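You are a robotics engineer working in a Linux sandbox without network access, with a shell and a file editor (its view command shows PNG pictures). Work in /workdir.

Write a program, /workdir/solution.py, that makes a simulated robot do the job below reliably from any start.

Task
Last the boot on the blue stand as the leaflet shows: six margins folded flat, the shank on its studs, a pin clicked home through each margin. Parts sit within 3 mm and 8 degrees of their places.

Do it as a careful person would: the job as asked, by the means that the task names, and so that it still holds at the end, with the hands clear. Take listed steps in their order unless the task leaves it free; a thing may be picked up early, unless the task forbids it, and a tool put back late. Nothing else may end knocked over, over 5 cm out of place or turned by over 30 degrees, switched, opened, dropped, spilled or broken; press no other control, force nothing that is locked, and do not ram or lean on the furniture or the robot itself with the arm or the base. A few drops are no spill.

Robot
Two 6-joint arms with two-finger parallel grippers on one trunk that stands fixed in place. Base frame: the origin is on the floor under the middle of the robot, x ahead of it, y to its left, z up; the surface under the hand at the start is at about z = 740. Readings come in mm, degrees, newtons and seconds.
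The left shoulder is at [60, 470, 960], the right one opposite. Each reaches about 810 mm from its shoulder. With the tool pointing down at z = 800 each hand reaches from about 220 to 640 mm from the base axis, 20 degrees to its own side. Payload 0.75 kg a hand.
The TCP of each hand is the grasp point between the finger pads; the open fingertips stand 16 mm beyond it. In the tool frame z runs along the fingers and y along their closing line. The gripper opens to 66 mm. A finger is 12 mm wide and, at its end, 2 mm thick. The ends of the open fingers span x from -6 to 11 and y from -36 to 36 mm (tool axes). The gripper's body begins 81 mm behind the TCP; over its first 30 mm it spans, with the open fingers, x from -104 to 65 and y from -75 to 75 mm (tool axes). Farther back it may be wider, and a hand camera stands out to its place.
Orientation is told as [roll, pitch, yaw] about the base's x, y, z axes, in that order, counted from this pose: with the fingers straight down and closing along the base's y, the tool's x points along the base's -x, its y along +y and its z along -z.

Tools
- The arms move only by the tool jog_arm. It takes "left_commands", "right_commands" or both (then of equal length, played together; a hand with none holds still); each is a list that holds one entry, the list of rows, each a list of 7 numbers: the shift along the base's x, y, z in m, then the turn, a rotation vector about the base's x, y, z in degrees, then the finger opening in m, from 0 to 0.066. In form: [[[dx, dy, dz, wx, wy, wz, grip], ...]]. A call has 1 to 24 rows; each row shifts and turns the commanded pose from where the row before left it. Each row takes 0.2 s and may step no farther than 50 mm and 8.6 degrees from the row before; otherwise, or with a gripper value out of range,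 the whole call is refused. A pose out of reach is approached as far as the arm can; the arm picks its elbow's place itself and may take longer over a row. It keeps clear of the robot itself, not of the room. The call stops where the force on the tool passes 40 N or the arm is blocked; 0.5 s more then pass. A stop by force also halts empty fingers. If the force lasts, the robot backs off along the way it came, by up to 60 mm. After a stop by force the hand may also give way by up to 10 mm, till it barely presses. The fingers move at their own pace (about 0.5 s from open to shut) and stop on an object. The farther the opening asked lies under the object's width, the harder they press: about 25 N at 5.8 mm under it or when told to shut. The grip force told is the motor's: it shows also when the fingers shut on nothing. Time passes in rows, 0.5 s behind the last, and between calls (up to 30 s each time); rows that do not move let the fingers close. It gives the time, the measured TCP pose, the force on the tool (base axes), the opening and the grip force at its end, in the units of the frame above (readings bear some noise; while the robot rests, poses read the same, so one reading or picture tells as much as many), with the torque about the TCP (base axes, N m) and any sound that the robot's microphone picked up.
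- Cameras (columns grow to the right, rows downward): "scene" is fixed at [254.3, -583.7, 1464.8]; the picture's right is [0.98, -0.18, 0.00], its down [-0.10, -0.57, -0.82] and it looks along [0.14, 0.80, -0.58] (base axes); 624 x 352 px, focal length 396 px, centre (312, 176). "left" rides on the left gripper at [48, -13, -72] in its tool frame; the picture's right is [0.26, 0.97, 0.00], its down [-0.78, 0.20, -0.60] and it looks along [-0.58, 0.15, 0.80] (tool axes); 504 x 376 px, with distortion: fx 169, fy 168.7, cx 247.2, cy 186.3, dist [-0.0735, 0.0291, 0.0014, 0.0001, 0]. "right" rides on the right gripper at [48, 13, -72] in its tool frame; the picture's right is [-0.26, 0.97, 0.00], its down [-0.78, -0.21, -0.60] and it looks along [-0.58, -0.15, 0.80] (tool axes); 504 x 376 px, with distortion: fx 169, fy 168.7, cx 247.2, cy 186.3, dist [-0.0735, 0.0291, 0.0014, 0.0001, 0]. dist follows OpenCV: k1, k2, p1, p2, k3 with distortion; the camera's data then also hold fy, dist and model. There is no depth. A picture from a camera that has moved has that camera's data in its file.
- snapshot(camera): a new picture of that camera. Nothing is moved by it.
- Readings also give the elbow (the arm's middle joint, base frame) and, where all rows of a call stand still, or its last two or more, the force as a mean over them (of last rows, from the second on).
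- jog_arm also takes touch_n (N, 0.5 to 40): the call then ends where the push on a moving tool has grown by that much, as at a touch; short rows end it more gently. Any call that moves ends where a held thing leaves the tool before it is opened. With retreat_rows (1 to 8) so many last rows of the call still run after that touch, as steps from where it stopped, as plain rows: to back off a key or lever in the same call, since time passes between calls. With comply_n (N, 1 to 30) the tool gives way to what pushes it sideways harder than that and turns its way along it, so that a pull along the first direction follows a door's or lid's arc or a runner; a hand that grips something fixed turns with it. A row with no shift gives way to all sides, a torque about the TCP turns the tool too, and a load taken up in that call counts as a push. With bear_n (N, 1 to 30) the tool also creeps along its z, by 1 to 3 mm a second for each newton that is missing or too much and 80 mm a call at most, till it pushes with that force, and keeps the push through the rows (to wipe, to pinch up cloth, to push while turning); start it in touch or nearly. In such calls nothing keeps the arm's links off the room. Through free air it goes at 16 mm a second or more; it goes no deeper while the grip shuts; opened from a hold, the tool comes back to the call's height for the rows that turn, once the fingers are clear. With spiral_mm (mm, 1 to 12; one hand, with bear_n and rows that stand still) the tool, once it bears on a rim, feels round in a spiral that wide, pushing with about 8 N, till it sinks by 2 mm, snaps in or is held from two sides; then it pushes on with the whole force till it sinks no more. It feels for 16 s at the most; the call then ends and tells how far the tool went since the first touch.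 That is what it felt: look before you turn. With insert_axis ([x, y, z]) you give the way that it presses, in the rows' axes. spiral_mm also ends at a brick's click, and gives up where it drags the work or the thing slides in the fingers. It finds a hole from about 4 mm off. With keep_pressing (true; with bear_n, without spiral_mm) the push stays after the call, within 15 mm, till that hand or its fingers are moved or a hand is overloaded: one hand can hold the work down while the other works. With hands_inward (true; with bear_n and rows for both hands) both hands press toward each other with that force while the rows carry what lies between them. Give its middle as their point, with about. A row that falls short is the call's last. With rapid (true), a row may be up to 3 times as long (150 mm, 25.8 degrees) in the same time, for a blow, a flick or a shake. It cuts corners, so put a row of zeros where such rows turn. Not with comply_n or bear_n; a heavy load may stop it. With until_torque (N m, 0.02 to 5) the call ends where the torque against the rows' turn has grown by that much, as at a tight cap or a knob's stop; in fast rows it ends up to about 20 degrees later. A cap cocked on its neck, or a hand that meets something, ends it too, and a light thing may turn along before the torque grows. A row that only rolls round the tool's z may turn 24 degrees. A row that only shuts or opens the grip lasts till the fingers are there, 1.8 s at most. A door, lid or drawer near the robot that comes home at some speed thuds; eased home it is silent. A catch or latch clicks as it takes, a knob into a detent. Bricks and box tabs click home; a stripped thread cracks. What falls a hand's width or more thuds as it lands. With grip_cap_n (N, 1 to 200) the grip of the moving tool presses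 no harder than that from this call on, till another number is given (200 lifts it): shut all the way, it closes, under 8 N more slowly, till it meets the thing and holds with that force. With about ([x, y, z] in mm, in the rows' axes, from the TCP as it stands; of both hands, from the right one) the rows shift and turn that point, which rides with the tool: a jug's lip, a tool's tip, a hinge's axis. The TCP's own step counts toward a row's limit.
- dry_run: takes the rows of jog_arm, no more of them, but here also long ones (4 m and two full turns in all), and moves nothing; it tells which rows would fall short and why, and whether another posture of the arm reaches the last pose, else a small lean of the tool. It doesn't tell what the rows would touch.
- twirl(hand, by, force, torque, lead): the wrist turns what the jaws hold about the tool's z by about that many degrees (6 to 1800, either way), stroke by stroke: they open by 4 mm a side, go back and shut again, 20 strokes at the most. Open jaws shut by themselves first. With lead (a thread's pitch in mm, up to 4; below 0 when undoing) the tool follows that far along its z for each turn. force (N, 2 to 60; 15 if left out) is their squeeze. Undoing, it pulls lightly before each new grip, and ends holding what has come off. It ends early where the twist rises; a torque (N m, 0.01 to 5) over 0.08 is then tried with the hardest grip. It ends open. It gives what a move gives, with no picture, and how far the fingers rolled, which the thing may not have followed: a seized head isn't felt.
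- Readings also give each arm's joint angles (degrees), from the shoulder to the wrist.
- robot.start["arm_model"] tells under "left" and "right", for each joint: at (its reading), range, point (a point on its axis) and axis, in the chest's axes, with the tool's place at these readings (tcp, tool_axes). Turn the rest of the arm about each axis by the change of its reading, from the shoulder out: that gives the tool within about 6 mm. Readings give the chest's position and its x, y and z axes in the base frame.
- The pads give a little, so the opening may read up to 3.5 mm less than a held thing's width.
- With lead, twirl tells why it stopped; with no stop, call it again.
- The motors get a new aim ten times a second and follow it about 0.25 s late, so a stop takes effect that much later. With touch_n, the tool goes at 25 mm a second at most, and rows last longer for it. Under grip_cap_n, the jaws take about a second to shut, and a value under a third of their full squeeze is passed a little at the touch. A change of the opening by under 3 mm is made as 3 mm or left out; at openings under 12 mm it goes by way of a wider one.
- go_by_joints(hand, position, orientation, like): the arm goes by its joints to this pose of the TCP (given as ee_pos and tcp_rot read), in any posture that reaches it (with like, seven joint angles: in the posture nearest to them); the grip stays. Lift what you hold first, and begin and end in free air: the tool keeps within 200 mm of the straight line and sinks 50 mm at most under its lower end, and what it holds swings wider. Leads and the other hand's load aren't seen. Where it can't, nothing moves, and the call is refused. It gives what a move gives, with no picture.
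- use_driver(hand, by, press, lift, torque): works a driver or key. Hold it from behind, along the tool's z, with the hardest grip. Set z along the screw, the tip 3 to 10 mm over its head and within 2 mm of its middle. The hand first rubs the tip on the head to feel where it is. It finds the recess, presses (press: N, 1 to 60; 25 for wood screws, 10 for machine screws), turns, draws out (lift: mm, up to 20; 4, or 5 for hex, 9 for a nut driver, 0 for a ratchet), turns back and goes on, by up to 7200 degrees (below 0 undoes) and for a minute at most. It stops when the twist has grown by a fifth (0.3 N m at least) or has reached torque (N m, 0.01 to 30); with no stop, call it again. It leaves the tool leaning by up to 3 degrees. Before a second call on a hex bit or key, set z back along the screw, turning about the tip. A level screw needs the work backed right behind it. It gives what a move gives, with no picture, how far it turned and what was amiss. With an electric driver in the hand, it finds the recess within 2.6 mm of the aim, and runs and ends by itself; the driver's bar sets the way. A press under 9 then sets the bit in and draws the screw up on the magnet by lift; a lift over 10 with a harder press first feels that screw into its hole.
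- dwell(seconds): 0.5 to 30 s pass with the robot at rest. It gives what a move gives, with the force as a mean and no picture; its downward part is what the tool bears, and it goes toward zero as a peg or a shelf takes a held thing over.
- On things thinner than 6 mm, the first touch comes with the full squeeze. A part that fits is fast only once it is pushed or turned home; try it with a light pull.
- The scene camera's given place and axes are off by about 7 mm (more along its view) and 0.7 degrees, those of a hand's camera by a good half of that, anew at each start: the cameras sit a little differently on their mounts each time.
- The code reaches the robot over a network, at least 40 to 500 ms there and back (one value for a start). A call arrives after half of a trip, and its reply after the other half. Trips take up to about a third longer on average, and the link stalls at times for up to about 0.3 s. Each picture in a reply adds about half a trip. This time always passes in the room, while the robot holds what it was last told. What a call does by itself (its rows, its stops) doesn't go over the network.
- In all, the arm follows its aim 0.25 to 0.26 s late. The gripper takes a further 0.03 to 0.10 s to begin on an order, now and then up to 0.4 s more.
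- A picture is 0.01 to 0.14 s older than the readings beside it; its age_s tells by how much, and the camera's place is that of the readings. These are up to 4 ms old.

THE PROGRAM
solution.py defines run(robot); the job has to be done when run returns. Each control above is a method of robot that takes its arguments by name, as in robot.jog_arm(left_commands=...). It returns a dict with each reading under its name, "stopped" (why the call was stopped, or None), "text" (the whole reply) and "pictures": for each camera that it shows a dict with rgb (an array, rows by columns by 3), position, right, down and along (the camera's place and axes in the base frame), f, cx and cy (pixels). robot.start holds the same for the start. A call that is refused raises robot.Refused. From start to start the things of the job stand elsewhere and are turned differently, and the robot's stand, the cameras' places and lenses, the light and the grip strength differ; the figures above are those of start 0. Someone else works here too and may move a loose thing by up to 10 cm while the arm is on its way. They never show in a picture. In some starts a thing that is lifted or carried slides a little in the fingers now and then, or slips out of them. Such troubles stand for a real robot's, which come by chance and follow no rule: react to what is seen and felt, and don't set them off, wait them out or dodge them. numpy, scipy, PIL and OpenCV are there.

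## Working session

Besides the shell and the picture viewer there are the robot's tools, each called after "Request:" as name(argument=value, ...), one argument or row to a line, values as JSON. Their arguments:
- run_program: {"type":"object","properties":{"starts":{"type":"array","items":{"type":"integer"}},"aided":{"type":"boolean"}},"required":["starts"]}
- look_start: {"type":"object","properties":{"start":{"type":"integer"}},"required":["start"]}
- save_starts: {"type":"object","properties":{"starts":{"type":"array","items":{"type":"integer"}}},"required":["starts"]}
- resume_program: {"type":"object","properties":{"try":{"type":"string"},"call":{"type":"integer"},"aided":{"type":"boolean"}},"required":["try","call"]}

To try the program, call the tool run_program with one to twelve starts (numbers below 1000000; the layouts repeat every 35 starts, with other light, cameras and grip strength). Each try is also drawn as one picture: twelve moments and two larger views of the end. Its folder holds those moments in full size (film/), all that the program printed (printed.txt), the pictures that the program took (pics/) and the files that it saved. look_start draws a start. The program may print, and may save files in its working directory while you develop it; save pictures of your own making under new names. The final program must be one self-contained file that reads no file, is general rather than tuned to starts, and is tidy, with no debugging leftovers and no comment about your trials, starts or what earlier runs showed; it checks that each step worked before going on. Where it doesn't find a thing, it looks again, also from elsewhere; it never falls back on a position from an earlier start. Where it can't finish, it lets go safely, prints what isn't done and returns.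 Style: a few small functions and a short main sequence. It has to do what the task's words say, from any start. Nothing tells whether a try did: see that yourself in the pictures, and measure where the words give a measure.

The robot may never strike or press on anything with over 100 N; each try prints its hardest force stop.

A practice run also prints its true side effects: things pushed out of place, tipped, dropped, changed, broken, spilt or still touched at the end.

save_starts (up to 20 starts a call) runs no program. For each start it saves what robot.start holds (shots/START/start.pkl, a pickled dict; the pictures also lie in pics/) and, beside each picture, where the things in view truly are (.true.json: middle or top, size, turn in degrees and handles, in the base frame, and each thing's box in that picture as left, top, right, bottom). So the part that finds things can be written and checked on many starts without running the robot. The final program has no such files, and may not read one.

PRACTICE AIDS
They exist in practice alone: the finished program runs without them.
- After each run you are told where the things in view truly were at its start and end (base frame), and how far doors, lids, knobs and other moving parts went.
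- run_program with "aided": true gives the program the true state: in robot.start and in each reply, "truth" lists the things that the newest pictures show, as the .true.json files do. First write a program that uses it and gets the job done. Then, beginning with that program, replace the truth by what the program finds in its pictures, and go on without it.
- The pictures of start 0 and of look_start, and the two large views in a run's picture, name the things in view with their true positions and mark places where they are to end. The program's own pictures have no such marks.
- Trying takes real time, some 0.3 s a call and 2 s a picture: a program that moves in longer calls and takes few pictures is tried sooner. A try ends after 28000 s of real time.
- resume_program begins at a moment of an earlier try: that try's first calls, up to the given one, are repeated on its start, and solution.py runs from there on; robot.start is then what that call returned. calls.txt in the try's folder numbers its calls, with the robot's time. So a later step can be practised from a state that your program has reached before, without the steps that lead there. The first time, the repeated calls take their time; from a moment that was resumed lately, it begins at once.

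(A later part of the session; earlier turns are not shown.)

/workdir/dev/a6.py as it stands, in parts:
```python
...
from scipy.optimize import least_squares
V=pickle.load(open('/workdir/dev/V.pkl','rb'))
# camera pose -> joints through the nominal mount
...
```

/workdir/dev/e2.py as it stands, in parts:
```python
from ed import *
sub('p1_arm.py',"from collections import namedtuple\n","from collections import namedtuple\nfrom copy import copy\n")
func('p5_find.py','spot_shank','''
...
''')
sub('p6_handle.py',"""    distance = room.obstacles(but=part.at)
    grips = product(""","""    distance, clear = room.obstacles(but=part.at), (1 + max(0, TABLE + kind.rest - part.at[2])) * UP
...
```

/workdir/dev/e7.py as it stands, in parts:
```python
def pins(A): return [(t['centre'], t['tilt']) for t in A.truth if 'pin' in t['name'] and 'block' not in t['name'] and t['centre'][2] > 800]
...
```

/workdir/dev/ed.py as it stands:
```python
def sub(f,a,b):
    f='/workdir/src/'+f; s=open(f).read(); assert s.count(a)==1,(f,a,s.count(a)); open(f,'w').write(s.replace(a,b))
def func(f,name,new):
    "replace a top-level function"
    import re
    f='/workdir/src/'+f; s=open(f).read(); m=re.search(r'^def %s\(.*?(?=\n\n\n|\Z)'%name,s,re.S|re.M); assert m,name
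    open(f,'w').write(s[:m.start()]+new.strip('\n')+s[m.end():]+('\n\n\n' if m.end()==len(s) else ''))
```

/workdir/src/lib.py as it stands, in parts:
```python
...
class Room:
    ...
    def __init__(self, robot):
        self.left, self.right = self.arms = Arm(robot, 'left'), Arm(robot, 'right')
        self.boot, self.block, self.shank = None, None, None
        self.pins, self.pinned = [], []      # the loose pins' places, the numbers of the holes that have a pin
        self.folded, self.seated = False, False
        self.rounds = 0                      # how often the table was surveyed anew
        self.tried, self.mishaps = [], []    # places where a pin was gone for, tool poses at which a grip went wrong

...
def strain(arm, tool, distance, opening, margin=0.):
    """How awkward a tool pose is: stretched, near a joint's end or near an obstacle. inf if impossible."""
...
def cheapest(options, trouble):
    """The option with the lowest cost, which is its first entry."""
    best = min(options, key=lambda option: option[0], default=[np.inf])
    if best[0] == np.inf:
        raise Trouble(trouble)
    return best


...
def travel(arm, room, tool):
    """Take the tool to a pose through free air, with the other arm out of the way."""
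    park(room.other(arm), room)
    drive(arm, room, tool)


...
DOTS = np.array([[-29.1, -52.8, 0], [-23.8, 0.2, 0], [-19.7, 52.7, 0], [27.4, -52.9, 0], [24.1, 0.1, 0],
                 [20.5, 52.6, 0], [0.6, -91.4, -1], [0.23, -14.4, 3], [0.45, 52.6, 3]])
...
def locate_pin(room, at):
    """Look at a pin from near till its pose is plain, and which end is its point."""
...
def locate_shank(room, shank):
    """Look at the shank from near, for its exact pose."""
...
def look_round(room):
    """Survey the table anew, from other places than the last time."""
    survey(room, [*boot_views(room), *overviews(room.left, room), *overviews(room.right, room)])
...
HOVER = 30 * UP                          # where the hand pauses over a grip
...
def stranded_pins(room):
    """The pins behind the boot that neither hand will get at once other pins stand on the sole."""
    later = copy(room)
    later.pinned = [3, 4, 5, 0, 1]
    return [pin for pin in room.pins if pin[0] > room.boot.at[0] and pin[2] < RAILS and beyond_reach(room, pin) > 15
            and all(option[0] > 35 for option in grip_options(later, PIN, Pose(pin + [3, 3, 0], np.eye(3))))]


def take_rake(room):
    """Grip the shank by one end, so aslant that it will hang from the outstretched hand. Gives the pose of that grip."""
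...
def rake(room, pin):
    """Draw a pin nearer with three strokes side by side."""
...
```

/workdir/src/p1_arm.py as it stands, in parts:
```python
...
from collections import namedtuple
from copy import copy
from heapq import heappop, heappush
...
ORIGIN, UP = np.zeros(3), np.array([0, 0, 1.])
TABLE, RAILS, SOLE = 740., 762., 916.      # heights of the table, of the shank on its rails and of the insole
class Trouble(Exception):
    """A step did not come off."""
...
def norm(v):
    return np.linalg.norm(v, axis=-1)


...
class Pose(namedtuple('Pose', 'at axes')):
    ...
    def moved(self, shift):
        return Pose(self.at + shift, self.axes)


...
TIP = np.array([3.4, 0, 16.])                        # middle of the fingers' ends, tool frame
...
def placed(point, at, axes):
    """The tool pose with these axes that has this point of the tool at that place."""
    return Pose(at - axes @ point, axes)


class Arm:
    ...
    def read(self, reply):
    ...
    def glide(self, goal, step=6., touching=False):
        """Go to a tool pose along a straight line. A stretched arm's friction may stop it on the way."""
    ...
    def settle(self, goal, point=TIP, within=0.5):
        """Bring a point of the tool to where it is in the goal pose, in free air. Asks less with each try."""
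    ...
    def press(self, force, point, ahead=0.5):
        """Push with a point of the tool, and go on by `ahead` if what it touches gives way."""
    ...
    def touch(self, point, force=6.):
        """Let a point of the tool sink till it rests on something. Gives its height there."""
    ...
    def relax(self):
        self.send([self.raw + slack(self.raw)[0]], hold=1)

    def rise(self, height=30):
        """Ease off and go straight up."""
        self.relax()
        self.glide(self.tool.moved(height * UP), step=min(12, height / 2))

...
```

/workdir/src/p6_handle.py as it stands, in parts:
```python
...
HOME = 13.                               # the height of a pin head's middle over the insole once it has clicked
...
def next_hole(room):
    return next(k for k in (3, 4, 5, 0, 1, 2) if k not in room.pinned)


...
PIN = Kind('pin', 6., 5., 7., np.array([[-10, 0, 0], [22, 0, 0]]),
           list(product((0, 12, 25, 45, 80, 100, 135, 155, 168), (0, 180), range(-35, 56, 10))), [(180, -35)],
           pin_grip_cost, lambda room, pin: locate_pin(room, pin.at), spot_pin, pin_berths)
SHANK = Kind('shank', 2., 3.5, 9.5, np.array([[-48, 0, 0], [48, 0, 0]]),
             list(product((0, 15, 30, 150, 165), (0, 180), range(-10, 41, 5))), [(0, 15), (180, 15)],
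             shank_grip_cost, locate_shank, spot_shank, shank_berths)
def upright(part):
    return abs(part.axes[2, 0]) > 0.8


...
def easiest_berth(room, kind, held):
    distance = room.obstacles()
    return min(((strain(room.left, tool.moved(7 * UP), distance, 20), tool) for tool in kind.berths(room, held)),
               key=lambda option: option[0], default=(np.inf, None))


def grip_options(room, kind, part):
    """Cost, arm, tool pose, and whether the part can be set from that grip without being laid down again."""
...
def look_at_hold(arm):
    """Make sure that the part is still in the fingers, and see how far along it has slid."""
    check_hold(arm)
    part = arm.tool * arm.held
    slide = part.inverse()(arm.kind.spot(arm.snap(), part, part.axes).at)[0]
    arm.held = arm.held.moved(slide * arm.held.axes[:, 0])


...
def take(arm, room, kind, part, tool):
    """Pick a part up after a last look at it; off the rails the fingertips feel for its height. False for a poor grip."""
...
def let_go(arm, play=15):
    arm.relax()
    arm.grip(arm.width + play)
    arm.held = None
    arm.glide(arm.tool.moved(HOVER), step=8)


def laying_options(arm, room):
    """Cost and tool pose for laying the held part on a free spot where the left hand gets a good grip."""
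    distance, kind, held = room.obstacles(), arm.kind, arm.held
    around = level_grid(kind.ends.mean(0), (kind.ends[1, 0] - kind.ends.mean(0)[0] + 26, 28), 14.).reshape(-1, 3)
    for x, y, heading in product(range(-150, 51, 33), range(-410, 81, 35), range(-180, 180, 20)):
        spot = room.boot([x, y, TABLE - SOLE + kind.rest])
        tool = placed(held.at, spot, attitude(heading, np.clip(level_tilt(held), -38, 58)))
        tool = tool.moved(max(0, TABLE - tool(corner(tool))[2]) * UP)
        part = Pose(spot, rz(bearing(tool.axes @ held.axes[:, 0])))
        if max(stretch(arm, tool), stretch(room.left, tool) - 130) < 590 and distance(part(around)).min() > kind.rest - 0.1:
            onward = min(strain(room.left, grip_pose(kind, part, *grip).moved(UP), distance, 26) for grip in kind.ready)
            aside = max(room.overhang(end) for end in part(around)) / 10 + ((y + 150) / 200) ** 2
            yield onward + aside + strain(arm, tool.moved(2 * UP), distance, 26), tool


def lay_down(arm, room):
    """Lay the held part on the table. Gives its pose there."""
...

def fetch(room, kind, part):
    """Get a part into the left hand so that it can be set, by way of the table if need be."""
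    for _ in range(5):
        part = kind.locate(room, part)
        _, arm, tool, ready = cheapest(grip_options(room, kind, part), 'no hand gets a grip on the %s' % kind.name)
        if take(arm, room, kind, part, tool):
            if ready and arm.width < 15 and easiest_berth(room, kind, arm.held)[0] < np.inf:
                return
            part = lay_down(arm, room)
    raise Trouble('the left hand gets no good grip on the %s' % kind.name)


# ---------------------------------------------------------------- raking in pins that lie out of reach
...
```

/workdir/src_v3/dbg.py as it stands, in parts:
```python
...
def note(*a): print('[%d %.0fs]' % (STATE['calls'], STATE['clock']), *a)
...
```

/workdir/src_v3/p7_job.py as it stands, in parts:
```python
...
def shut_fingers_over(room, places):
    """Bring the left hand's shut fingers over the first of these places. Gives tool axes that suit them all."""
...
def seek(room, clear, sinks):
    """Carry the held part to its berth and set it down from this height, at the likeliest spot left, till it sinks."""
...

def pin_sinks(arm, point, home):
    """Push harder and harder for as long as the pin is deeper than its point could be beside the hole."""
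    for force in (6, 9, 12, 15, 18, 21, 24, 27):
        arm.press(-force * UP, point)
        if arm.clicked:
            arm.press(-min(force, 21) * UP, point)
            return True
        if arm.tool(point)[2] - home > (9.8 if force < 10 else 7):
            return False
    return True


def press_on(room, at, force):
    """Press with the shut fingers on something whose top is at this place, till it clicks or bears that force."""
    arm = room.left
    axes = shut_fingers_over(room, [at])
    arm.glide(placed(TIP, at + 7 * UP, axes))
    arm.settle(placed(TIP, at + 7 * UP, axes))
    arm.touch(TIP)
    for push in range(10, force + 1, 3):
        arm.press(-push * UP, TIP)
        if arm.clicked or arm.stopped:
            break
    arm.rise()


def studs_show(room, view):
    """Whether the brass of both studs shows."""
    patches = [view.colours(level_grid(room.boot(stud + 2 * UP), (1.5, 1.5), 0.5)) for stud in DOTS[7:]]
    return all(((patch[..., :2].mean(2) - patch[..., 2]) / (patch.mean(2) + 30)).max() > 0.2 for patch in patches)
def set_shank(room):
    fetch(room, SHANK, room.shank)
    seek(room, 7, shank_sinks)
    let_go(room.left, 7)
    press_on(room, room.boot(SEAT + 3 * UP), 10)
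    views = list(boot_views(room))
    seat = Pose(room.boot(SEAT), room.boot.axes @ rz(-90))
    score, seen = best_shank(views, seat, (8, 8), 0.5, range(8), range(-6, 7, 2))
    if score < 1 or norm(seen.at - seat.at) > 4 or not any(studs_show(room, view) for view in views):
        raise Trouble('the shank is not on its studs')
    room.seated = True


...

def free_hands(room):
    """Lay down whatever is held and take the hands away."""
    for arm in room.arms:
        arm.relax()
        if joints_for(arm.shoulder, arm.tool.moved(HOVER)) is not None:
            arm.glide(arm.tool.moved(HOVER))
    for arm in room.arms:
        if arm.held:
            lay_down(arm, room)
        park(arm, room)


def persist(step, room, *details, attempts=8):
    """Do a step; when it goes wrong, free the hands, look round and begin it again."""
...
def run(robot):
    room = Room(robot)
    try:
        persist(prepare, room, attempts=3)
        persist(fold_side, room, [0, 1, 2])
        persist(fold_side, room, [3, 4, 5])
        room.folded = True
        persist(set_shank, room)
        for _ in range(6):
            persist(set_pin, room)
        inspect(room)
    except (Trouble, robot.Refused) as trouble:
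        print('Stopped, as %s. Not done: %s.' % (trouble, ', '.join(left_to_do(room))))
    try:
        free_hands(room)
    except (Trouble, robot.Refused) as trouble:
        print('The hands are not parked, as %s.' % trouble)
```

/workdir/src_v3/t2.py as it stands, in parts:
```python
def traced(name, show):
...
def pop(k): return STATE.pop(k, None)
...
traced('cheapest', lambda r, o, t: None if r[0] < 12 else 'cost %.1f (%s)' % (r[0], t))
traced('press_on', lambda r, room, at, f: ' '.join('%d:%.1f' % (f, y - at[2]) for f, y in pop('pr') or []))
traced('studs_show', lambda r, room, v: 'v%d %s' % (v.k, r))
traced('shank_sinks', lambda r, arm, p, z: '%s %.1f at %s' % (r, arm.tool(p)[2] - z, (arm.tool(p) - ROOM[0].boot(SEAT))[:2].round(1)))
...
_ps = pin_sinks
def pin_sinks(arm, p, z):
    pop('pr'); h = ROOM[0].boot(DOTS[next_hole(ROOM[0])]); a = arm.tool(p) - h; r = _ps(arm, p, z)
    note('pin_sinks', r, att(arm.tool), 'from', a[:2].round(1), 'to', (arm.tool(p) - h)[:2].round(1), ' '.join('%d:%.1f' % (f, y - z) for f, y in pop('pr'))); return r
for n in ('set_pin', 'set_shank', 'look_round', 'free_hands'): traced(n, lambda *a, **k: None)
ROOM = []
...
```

```bash
cd /workdir && grep -l 'last look' runs/*/printed.txt; grep -h 'final' runs/0[23]*/printed.txt | python -c "
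import sys,ast,numpy as np
D=np.array([[-29.1, -52.8, 0], [-23.8, 0.2, 0], [-19.7, 52.7, 0], [27.4, -52.9, 0], [24.1, 0.1, 0],[20.5, 52.6, 0]])+[0,0,13]
R=[]
for l in sys.stdin:
    P=np.array(ast.literal_eval(l.split('final ')[1])); 
    r=[P[np.linalg.norm(P-d,axis=1).argmin()]-d for d in D]; R.append(r); print(len(P),np.round(np.array(r)[:,2],1), np.round(np.linalg.norm(np.array(r)[:,:2],axis=1),1))
"; grep -h 'pin_sinks True' runs/0[23]*/printed.txt | grep -c ' 9:[-0-9.]* 9:'; grep -h 'press_on' runs/0[23]*/printed.txt | grep -v '10:[-0-9.]*$' | head -20
```

```text
runs/020_start60/printed.txt
6 [-1.4 -1.3 -0.4 -1.5 -1.8 -1.4] [1.7 0.7 0.6 0.6 0.8 0. ]
6 [-6.2  0.   1.1 -0.5 -1.  -0.6] [5.1 1.1 0.7 0.7 0.9 0.3]
6 [-4.4 -0.5  0.  -0.9 -0.7 -1. ] [4.7 0.1 0.2 0.2 0.2 0.9]
6 [-1.3 -0.8  0.2 -0.8 -0.8 -0.5] [1.1 0.9 0.6 0.8 0.4 0.5]
6 [-0.7 -0.2  1.3 -0.1 -0.9 -0.8] [1.6 0.7 1.2 0.5 0.1 0.3]
6 [-1.9 -0.4  0.2 -0.4 -0.9 -1.1] [1.6 0.6 0.2 0.6 0.8 0.3]
6 [-3.7 -0.8 -0.5 -1.2 -1.3 -1.5] [4.8 0.8 0.8 0.6 0.3 0.4]
6 [-1.2 -0.7  0.8 -1.  -0.8 -0.9] [1.1 0.8 0.5 1.6 0.8 0.5]
6 [-0.8 -1.1  0.2 -1.2 -1.2 -0.6] [1.6 1.2 0.7 0.9 0.7 0.1]
6 [-0.8 -0.9 -0.1 -0.2 -1.  -0.9] [0.7 0.5 0.6 0.6 0.4 0.6]
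6 [-5.1 -0.6  0.2 -0.8 -0.6 -1.1] [5.1 0.7 0.9 0.3 0.6 0.3]
6 [-1.5 -0.4  0.4 -0.4  0.2 -0.4] [1.5 0.1 0.3 0.6 0.5 0.4]
6 [-0.7 -0.2  0.6 -0.5 -0.3 -0.7] [1.2 0.4 0.6 1.1 1.3 0.4]
6 [-3.3 -0.6  0.8 -1.1 -1.3 -1.1] [2.5 0.6 0.8 0.4 0.4 0.2]
6 [-1.6 -1.4 -0.3  0.6 -1.4 -0.9] [1.3 0.8 0.9 1.7 0.8 0.3]
6 [-1.9 -0.8  0.2 -1.  -1.1  0.5] [1.7 0.3 0.5 1.3 0.7 0.3]
6 [-0.4 -0.7  0.2 -0.7 -0.7 -1.9] [0.8 0.7 0.7 0.6 0.7 0.7]
6 [-0.8  0.1  1.  -0.8 -0.2 -1.1] [1.8 0.4 0.6 0.2 0.4 0.3]
6 [-0.3 -0.1  1.1 -0.7 -0.7 -0.3] [1.5 0.3 0.5 0.3 0.5 0.5]
6 [-1.2 -0.3  0.5 -1.1 -0.7 -0.6] [1.3 0.6 0.3 0.5 0.4 0.6]
6 [-0.9 -0.6 -0.3 -1.1 -1.1 -1. ] [1.2 0.6 0.6 0.4 0.3 0.4]
6 [-2.5 -1.  -0.8 -0.8 -0.9 -1.1] [2.8 0.6 0.8 0.1 0.3 0.9]
6 [-1.2 -1.1 -0.3 -1.1 -1.3 -0.2] [1.9 0.4 0.5 0.6 1.1 0.7]
6 [-1.6 -0.3  0.7 -0.8 -0.5 -0.7] [1.9 0.6 0.3 1.  0.4 0.4]
6 [-1.1 -0.1  0.5 -0.1 -0.4 -0.3] [0.7 0.6 0.7 0.6 0.2 0.9]
6 [-2.8 -0.5  0.6 -0.3 -0.8 -0.6] [1.6 0.5 0.8 0.8 0.3 0.4]
6 [-0.5 -0.4 -0.2 -0.6  1.5 -1. ] [1.4 0.9 0.  0.5 0.7 0.2]
0
[618 1021s] press_on 10:-1.9 13:-3.5
[260 448s] press_on 10:-0.0 13:-3.5
[550 990s] press_on 10:-4.0 13:-5.3
[690 1261s] press_on 10:-25.8 13:-25.8 16:-25.9 19:-25.9 22:-26.0 25:-25.3
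[926 1625s] press_on 10:-13.2 13:-13.4 16:-13.3 19:-24.4 22:-24.6 25:-24.7 28:-23.7
```

```bash
cd /workdir && cat dev/off.py dev/sh.py; python dev/sh.py 030_start93 90 114 115 107; sed -n 1,12p runs/030_start93/calls.txt | cut -c1-200
```

```text
# offline helpers: rebuild views from a try's log
import sys,pickle,glob; sys.path.insert(0,'/workdir/src')
from lib import *
import lib
np.set_printoptions(precision=2, suppress=True, linewidth=190)
class FakeArm:
    def __init__(s,side,mount,error): s.side,s.mount,s.error=side,Pose(*mount),np.r_[error,np.zeros(15-len(error))]; s.raw=np.zeros(6); s.greys=[]
def load(run,final=True):
    if not run.startswith('runs'): run=glob.glob('/workdir/runs/%s*'%run)[0]
    L=pickle.load(open(run+'/log.pkl','rb')); arms={}; V=[]
    for k,v in enumerate(L['views']):
        a=arms.setdefault(v['side'],FakeArm(v['side'],v['mount'],L['errors'][v['side']])); a.raw=v['raw']
        p=dict(v['pic']); p['rgb']=cv2.imdecode(p['rgb'],1); w=View(a,p); w.k=k; w.log=v; V.append(w)
    return L,arms,V
def sheet(ims,cols,out='/workdir/v/a.png',scale=1):
    ims=[cv2.resize(np.clip(i,0,255).astype(np.uint8),None,fx=scale,fy=scale,interpolation=cv2.INTER_CUBIC if scale>1 else cv2.INTER_AREA) for i in ims]
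    h=max(i.shape[0] for i in ims); w=max(i.shape[1] for i in ims); M=np.zeros((-(-len(ims)//cols)*h,cols*w,3),np.uint8)
    for k,i in enumerate(ims): M[k//cols*h:k//cols*h+i.shape[0],k%cols*w:k%cols*w+i.shape[1]]=i
    cv2.imwrite(out,M[...,::-1])
def tag(v,t=None):
    im=v.rgb.clip(0,255).astype(np.uint8); cv2.putText(im,str(v.k if t is None else t),(4,22),0,.7,(255,255,0),2); return im
from off import *
L,arms,V=load(sys.argv[1])
sheet([tag(V[int(k)]) for k in sys.argv[2:]],3 if len(sys.argv)>6 else 2,scale=1 if len(sys.argv)>6 else 1.4)
1 4.0 s jog_arm
2 6.9 s jog_arm
3 7.2 s snapshot
4 10.3 s jog_arm
5 10.5 s snapshot
6 13.6 s jog_arm
7 13.8 s snapshot
8 19.0 s jog_arm
9 19.1 s snapshot
10 22.6 s jog_arm
11 22.8 s snapshot
12 26.9 s jog_arm
```

View /workdir/v/a.png

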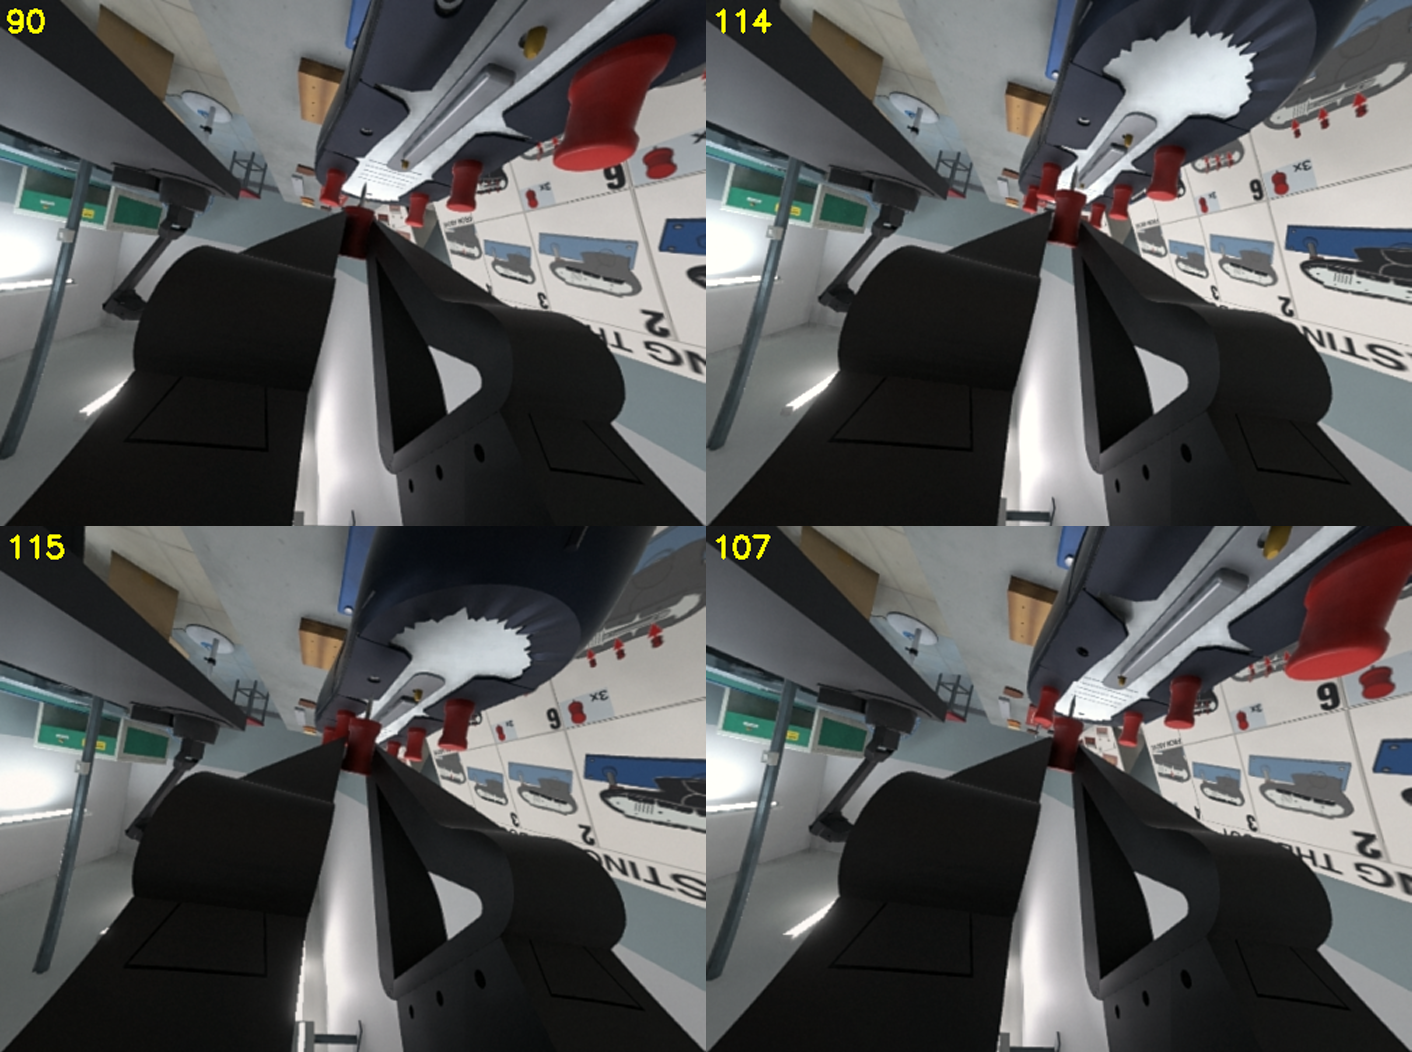

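```bash
cd /workdir && cp -r src src_v4 && cat > /tmp/e1.py <<'EOF'
import sys; sys.path.insert(0,'/workdir/dev')
from ed import *
func('p7_job.py','pin_sinks','''
def pin_sinks(arm, point, home):
    """Push harder and harder while the pin's point is deeper than it could be beside the hole, slides in the grip allowed for."""
    start = arm.tool(point)
    for force in range(6, 28, 3):
        arm.press(-force * UP, point)
        if arm.clicked:
            arm.press(-min(force, 21) * UP, point)
            return True
        if force in (12, 27):
            arm.relax()
            look_at_hold(arm)
        at = arm.tool(arm.held(PIN.ends[1]))
        if at[2] - home > (9.8 if force < 12 else 6.3) or norm((at - start)[:2]) > 4.5:
            return False
    return True
''')
func('p7_job.py','press_on','''
def press_on(room, at, force):
    """Press with the shut fingers on something whose top is at this place, till it clicks or bears that force.
    Gives whether it has clicked, and how far it went down."""
    arm = room.left
    axes, clicks = shut_fingers_over(room, [at]), arm.clicks
    arm.glide(placed(TIP, at + 7 * UP, axes))
    arm.settle(placed(TIP, at + 7 * UP, axes))
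    arm.touch(TIP)
    for push in range(10, force + 1, 3):
        arm.press(-push * UP, TIP)
        if arm.clicks > clicks or arm.stopped:
            break
    sunk = at[2] - arm.tool(TIP)[2]
    arm.rise()
    return arm.clicks > clicks, sunk
''')
sub('p7_job.py','fetch(room, SHANK, room.shank)','fetch(room, SHANK, locate_shank(room, room.shank))')
func('p7_job.py','set_pin','''
def next_pin(room):
    """The pose of the pin to go for: one left on the sole, else the nearest of those tried least."""
    if not room.pins:
        raise Trouble('no more pins are to be seen')
    at = min(room.pins, key=lambda pin: (pin[2] < SOLE, sum(norm(pin - tried) < 15 for tried in room.tried), pin[0]))
    room.tried.append(at)
    return locate_pin(room, at)


def stands_over(pin, home):
    return upright(pin) and norm((pin.at - home)[:2]) < 5 and abs(pin.at[2] - home[2]) < 9


def push_in(room, pin):
    """Fetch a pin and push it into the next hole. True if it has clicked."""
    fetch(room, PIN, pin)
    clicks = room.left.clicks
    seek(room, 11.5, pin_sinks)
    let_go(room.left)
    return room.left.clicks > clicks


def press_home(room, home):
    """Press on a pin that stands in its hole, till it clicks or bears the whole push as low as a pin that is home."""
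    room.pins.append(home + 3 * UP)
    if not stands_over(locate_pin(room, room.pins[-1]), home):
        raise Trouble('the pin does not stand in its hole')
    clicked, sunk = press_on(room, home + 14 * UP, 31)
    if not (clicked or 2.5 < sunk < 8):
        raise Trouble('the pin has not clicked')
    room.pins = [pin for pin in room.pins if norm(pin - home) > 14]


def set_pin(room):
    hole, pin = next_hole(room), next_pin(room)
    home = room.boot(DOTS[hole] + HOME * UP)
    if stands_over(pin, home) or not push_in(room, pin):
        press_home(room, home)
    room.pinned.append(hole)
''')
sub('p7_job.py',"""        room.folded = True
        persist(set_shank, room)""","""        room.folded = True
        with suppress(Trouble):
            persist(rake_in, room, attempts=3)
        persist(set_shank, room)""")
sub('p7_job.py',"""    try:
        free_hands(room)
    except""","""    try:
        persist(free_hands, room, attempts=3)
    except""")
sub('p1_arm.py','from copy import copy','from contextlib import suppress\nfrom copy import copy')
func('p6_handle.py','fetch','''
def fetch(room, kind, part):
    """Get a part into the left hand so that it can be set, by way of the table if need be."""
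    for _ in range(5):
        _, arm, tool, ready = cheapest(grip_options(room, kind, part), 'no hand gets a grip on the %s' % kind.name)
        if take(arm, room, kind, part, tool):
            if ready and arm.width < 15 and easiest_berth(room, kind, arm.held)[0] < np.inf:
                return
            part = lay_down(arm, room)
        part = kind.locate(room, part)
    raise Trouble('the left hand gets no good grip on the %s' % kind.name)
''')
sub('p6_handle.py',"yield onward + aside + strain(arm, tool.moved(2 * UP), distance, 26), tool","yield min(onward, 200) + aside + strain(arm, tool.moved(2 * UP), distance, 26), tool")
EOF
python /tmp/e1.py && tail -50 src/p6_handle.py | head -5; grep -n "def rake" src/p6_handle.py
```

```text
def stroke_options(room, pin, end):
    """Cost, the tool pose that has the rake's end on the table behind a pin, and the pull from there."""
    arm, distance, floor = room.right, room.obstacles(but=pin), np.r_[pin[:2], TABLE + 2]
    for way in (-rz(angle)[:, 0] for angle in range(20, 101, 5)):
268:def rake(room, pin):
287:def rake_in(room):
```

```bash
cd /workdir && cat > /tmp/e2.py <<'EOF'
import sys; sys.path.insert(0,'/workdir/dev')
from ed import *
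s=open('/workdir/src/p6_handle.py').read()
i=s.index('def rake_in(room):')
s=s[:i]+'''def put_back(room, grip):
    """Set the held part down where it was taken."""
    arm = room.right
    travel(arm, room, grip.moved(HOVER))
    arm.glide(grip.moved(8 * UP))
    arm.settle(grip.moved(8 * UP))
    arm.glide(grip.moved(UP), step=3, touching=True)
    let_go(arm)


def rake_in(room):
    """Borrow the shank to draw nearer the pins that no hand reaches."""
    while room.rakings < 5 and stranded_pins(room):
        room.rakings += 1
        pins, grip = stranded_pins(room), take_rake(room)
        for pin in pins:
            rake(room, pin)
        put_back(room, grip)
        look_round(room)


'''
open('/workdir/src/p6_handle.py','w').write(s)
sub('p7_job.py',"""        with suppress(Trouble):
            persist(rake_in, room, attempts=3)
""","""        persist(rake_in, room)
""")
sub('p1_arm.py','from contextlib import suppress\n','')
sub('p2_room.py',"        self.rounds = 0                      # how often the table was surveyed anew","        self.rounds, self.rakings = 0, 0     # how often a step was begun anew, and how often the rake was taken")
sub('t2.py',"""pop('pr'); h = ROOM[0].boot(DOTS[next_hole(ROOM[0])]); a = arm.tool(p) - h; r = _ps(arm, p, z)
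""","""pop('pr'); h = ROOM[0].boot(DOTS[next_hole(ROOM[0])]); a = arm.tool(p) - h; r = _ps(arm, p, z); note('  depth', round(float(arm.tool(arm.held(PIN.ends[1]))[2] - z), 1))
""")
sub('t2.py',"' '.join('%d:%.1f' % (f, y - at[2]) for f, y in pop('pr') or []))\ntraced('studs","str(r) + ' '.join('%d:%.1f' % (f, y - at[2]) for f, y in pop('pr') or []))\ntraced('studs")
sub('t2.py',"for n in ('set_pin', 'set_shank',","traced('rake', lambda r, room, pin: str(pin.round()))\nfor n in ('set_pin', 'rake_in', 'set_shank',")
EOF
python /tmp/e2.py && tail -c 300 src/p5_find.py | cat -A | tail -5; head -3 src/p6_handle.py; ./mk.sh src/t2.py && python -m pyflakes src/lib.py
```

```text
$
$
def look_round(room):$
    """Survey the table anew, from other places than the last time."""$
    survey(room, [*boot_views(room), *overviews(room.left, room), *overviews(room.right, room)])$
# ---------------------------------------------------------------- handling the parts
# rest: how high its middle lies over what bears it; bite: how far the fingertips reach below that; width: the least
python3.13: No module named pyflakes
```

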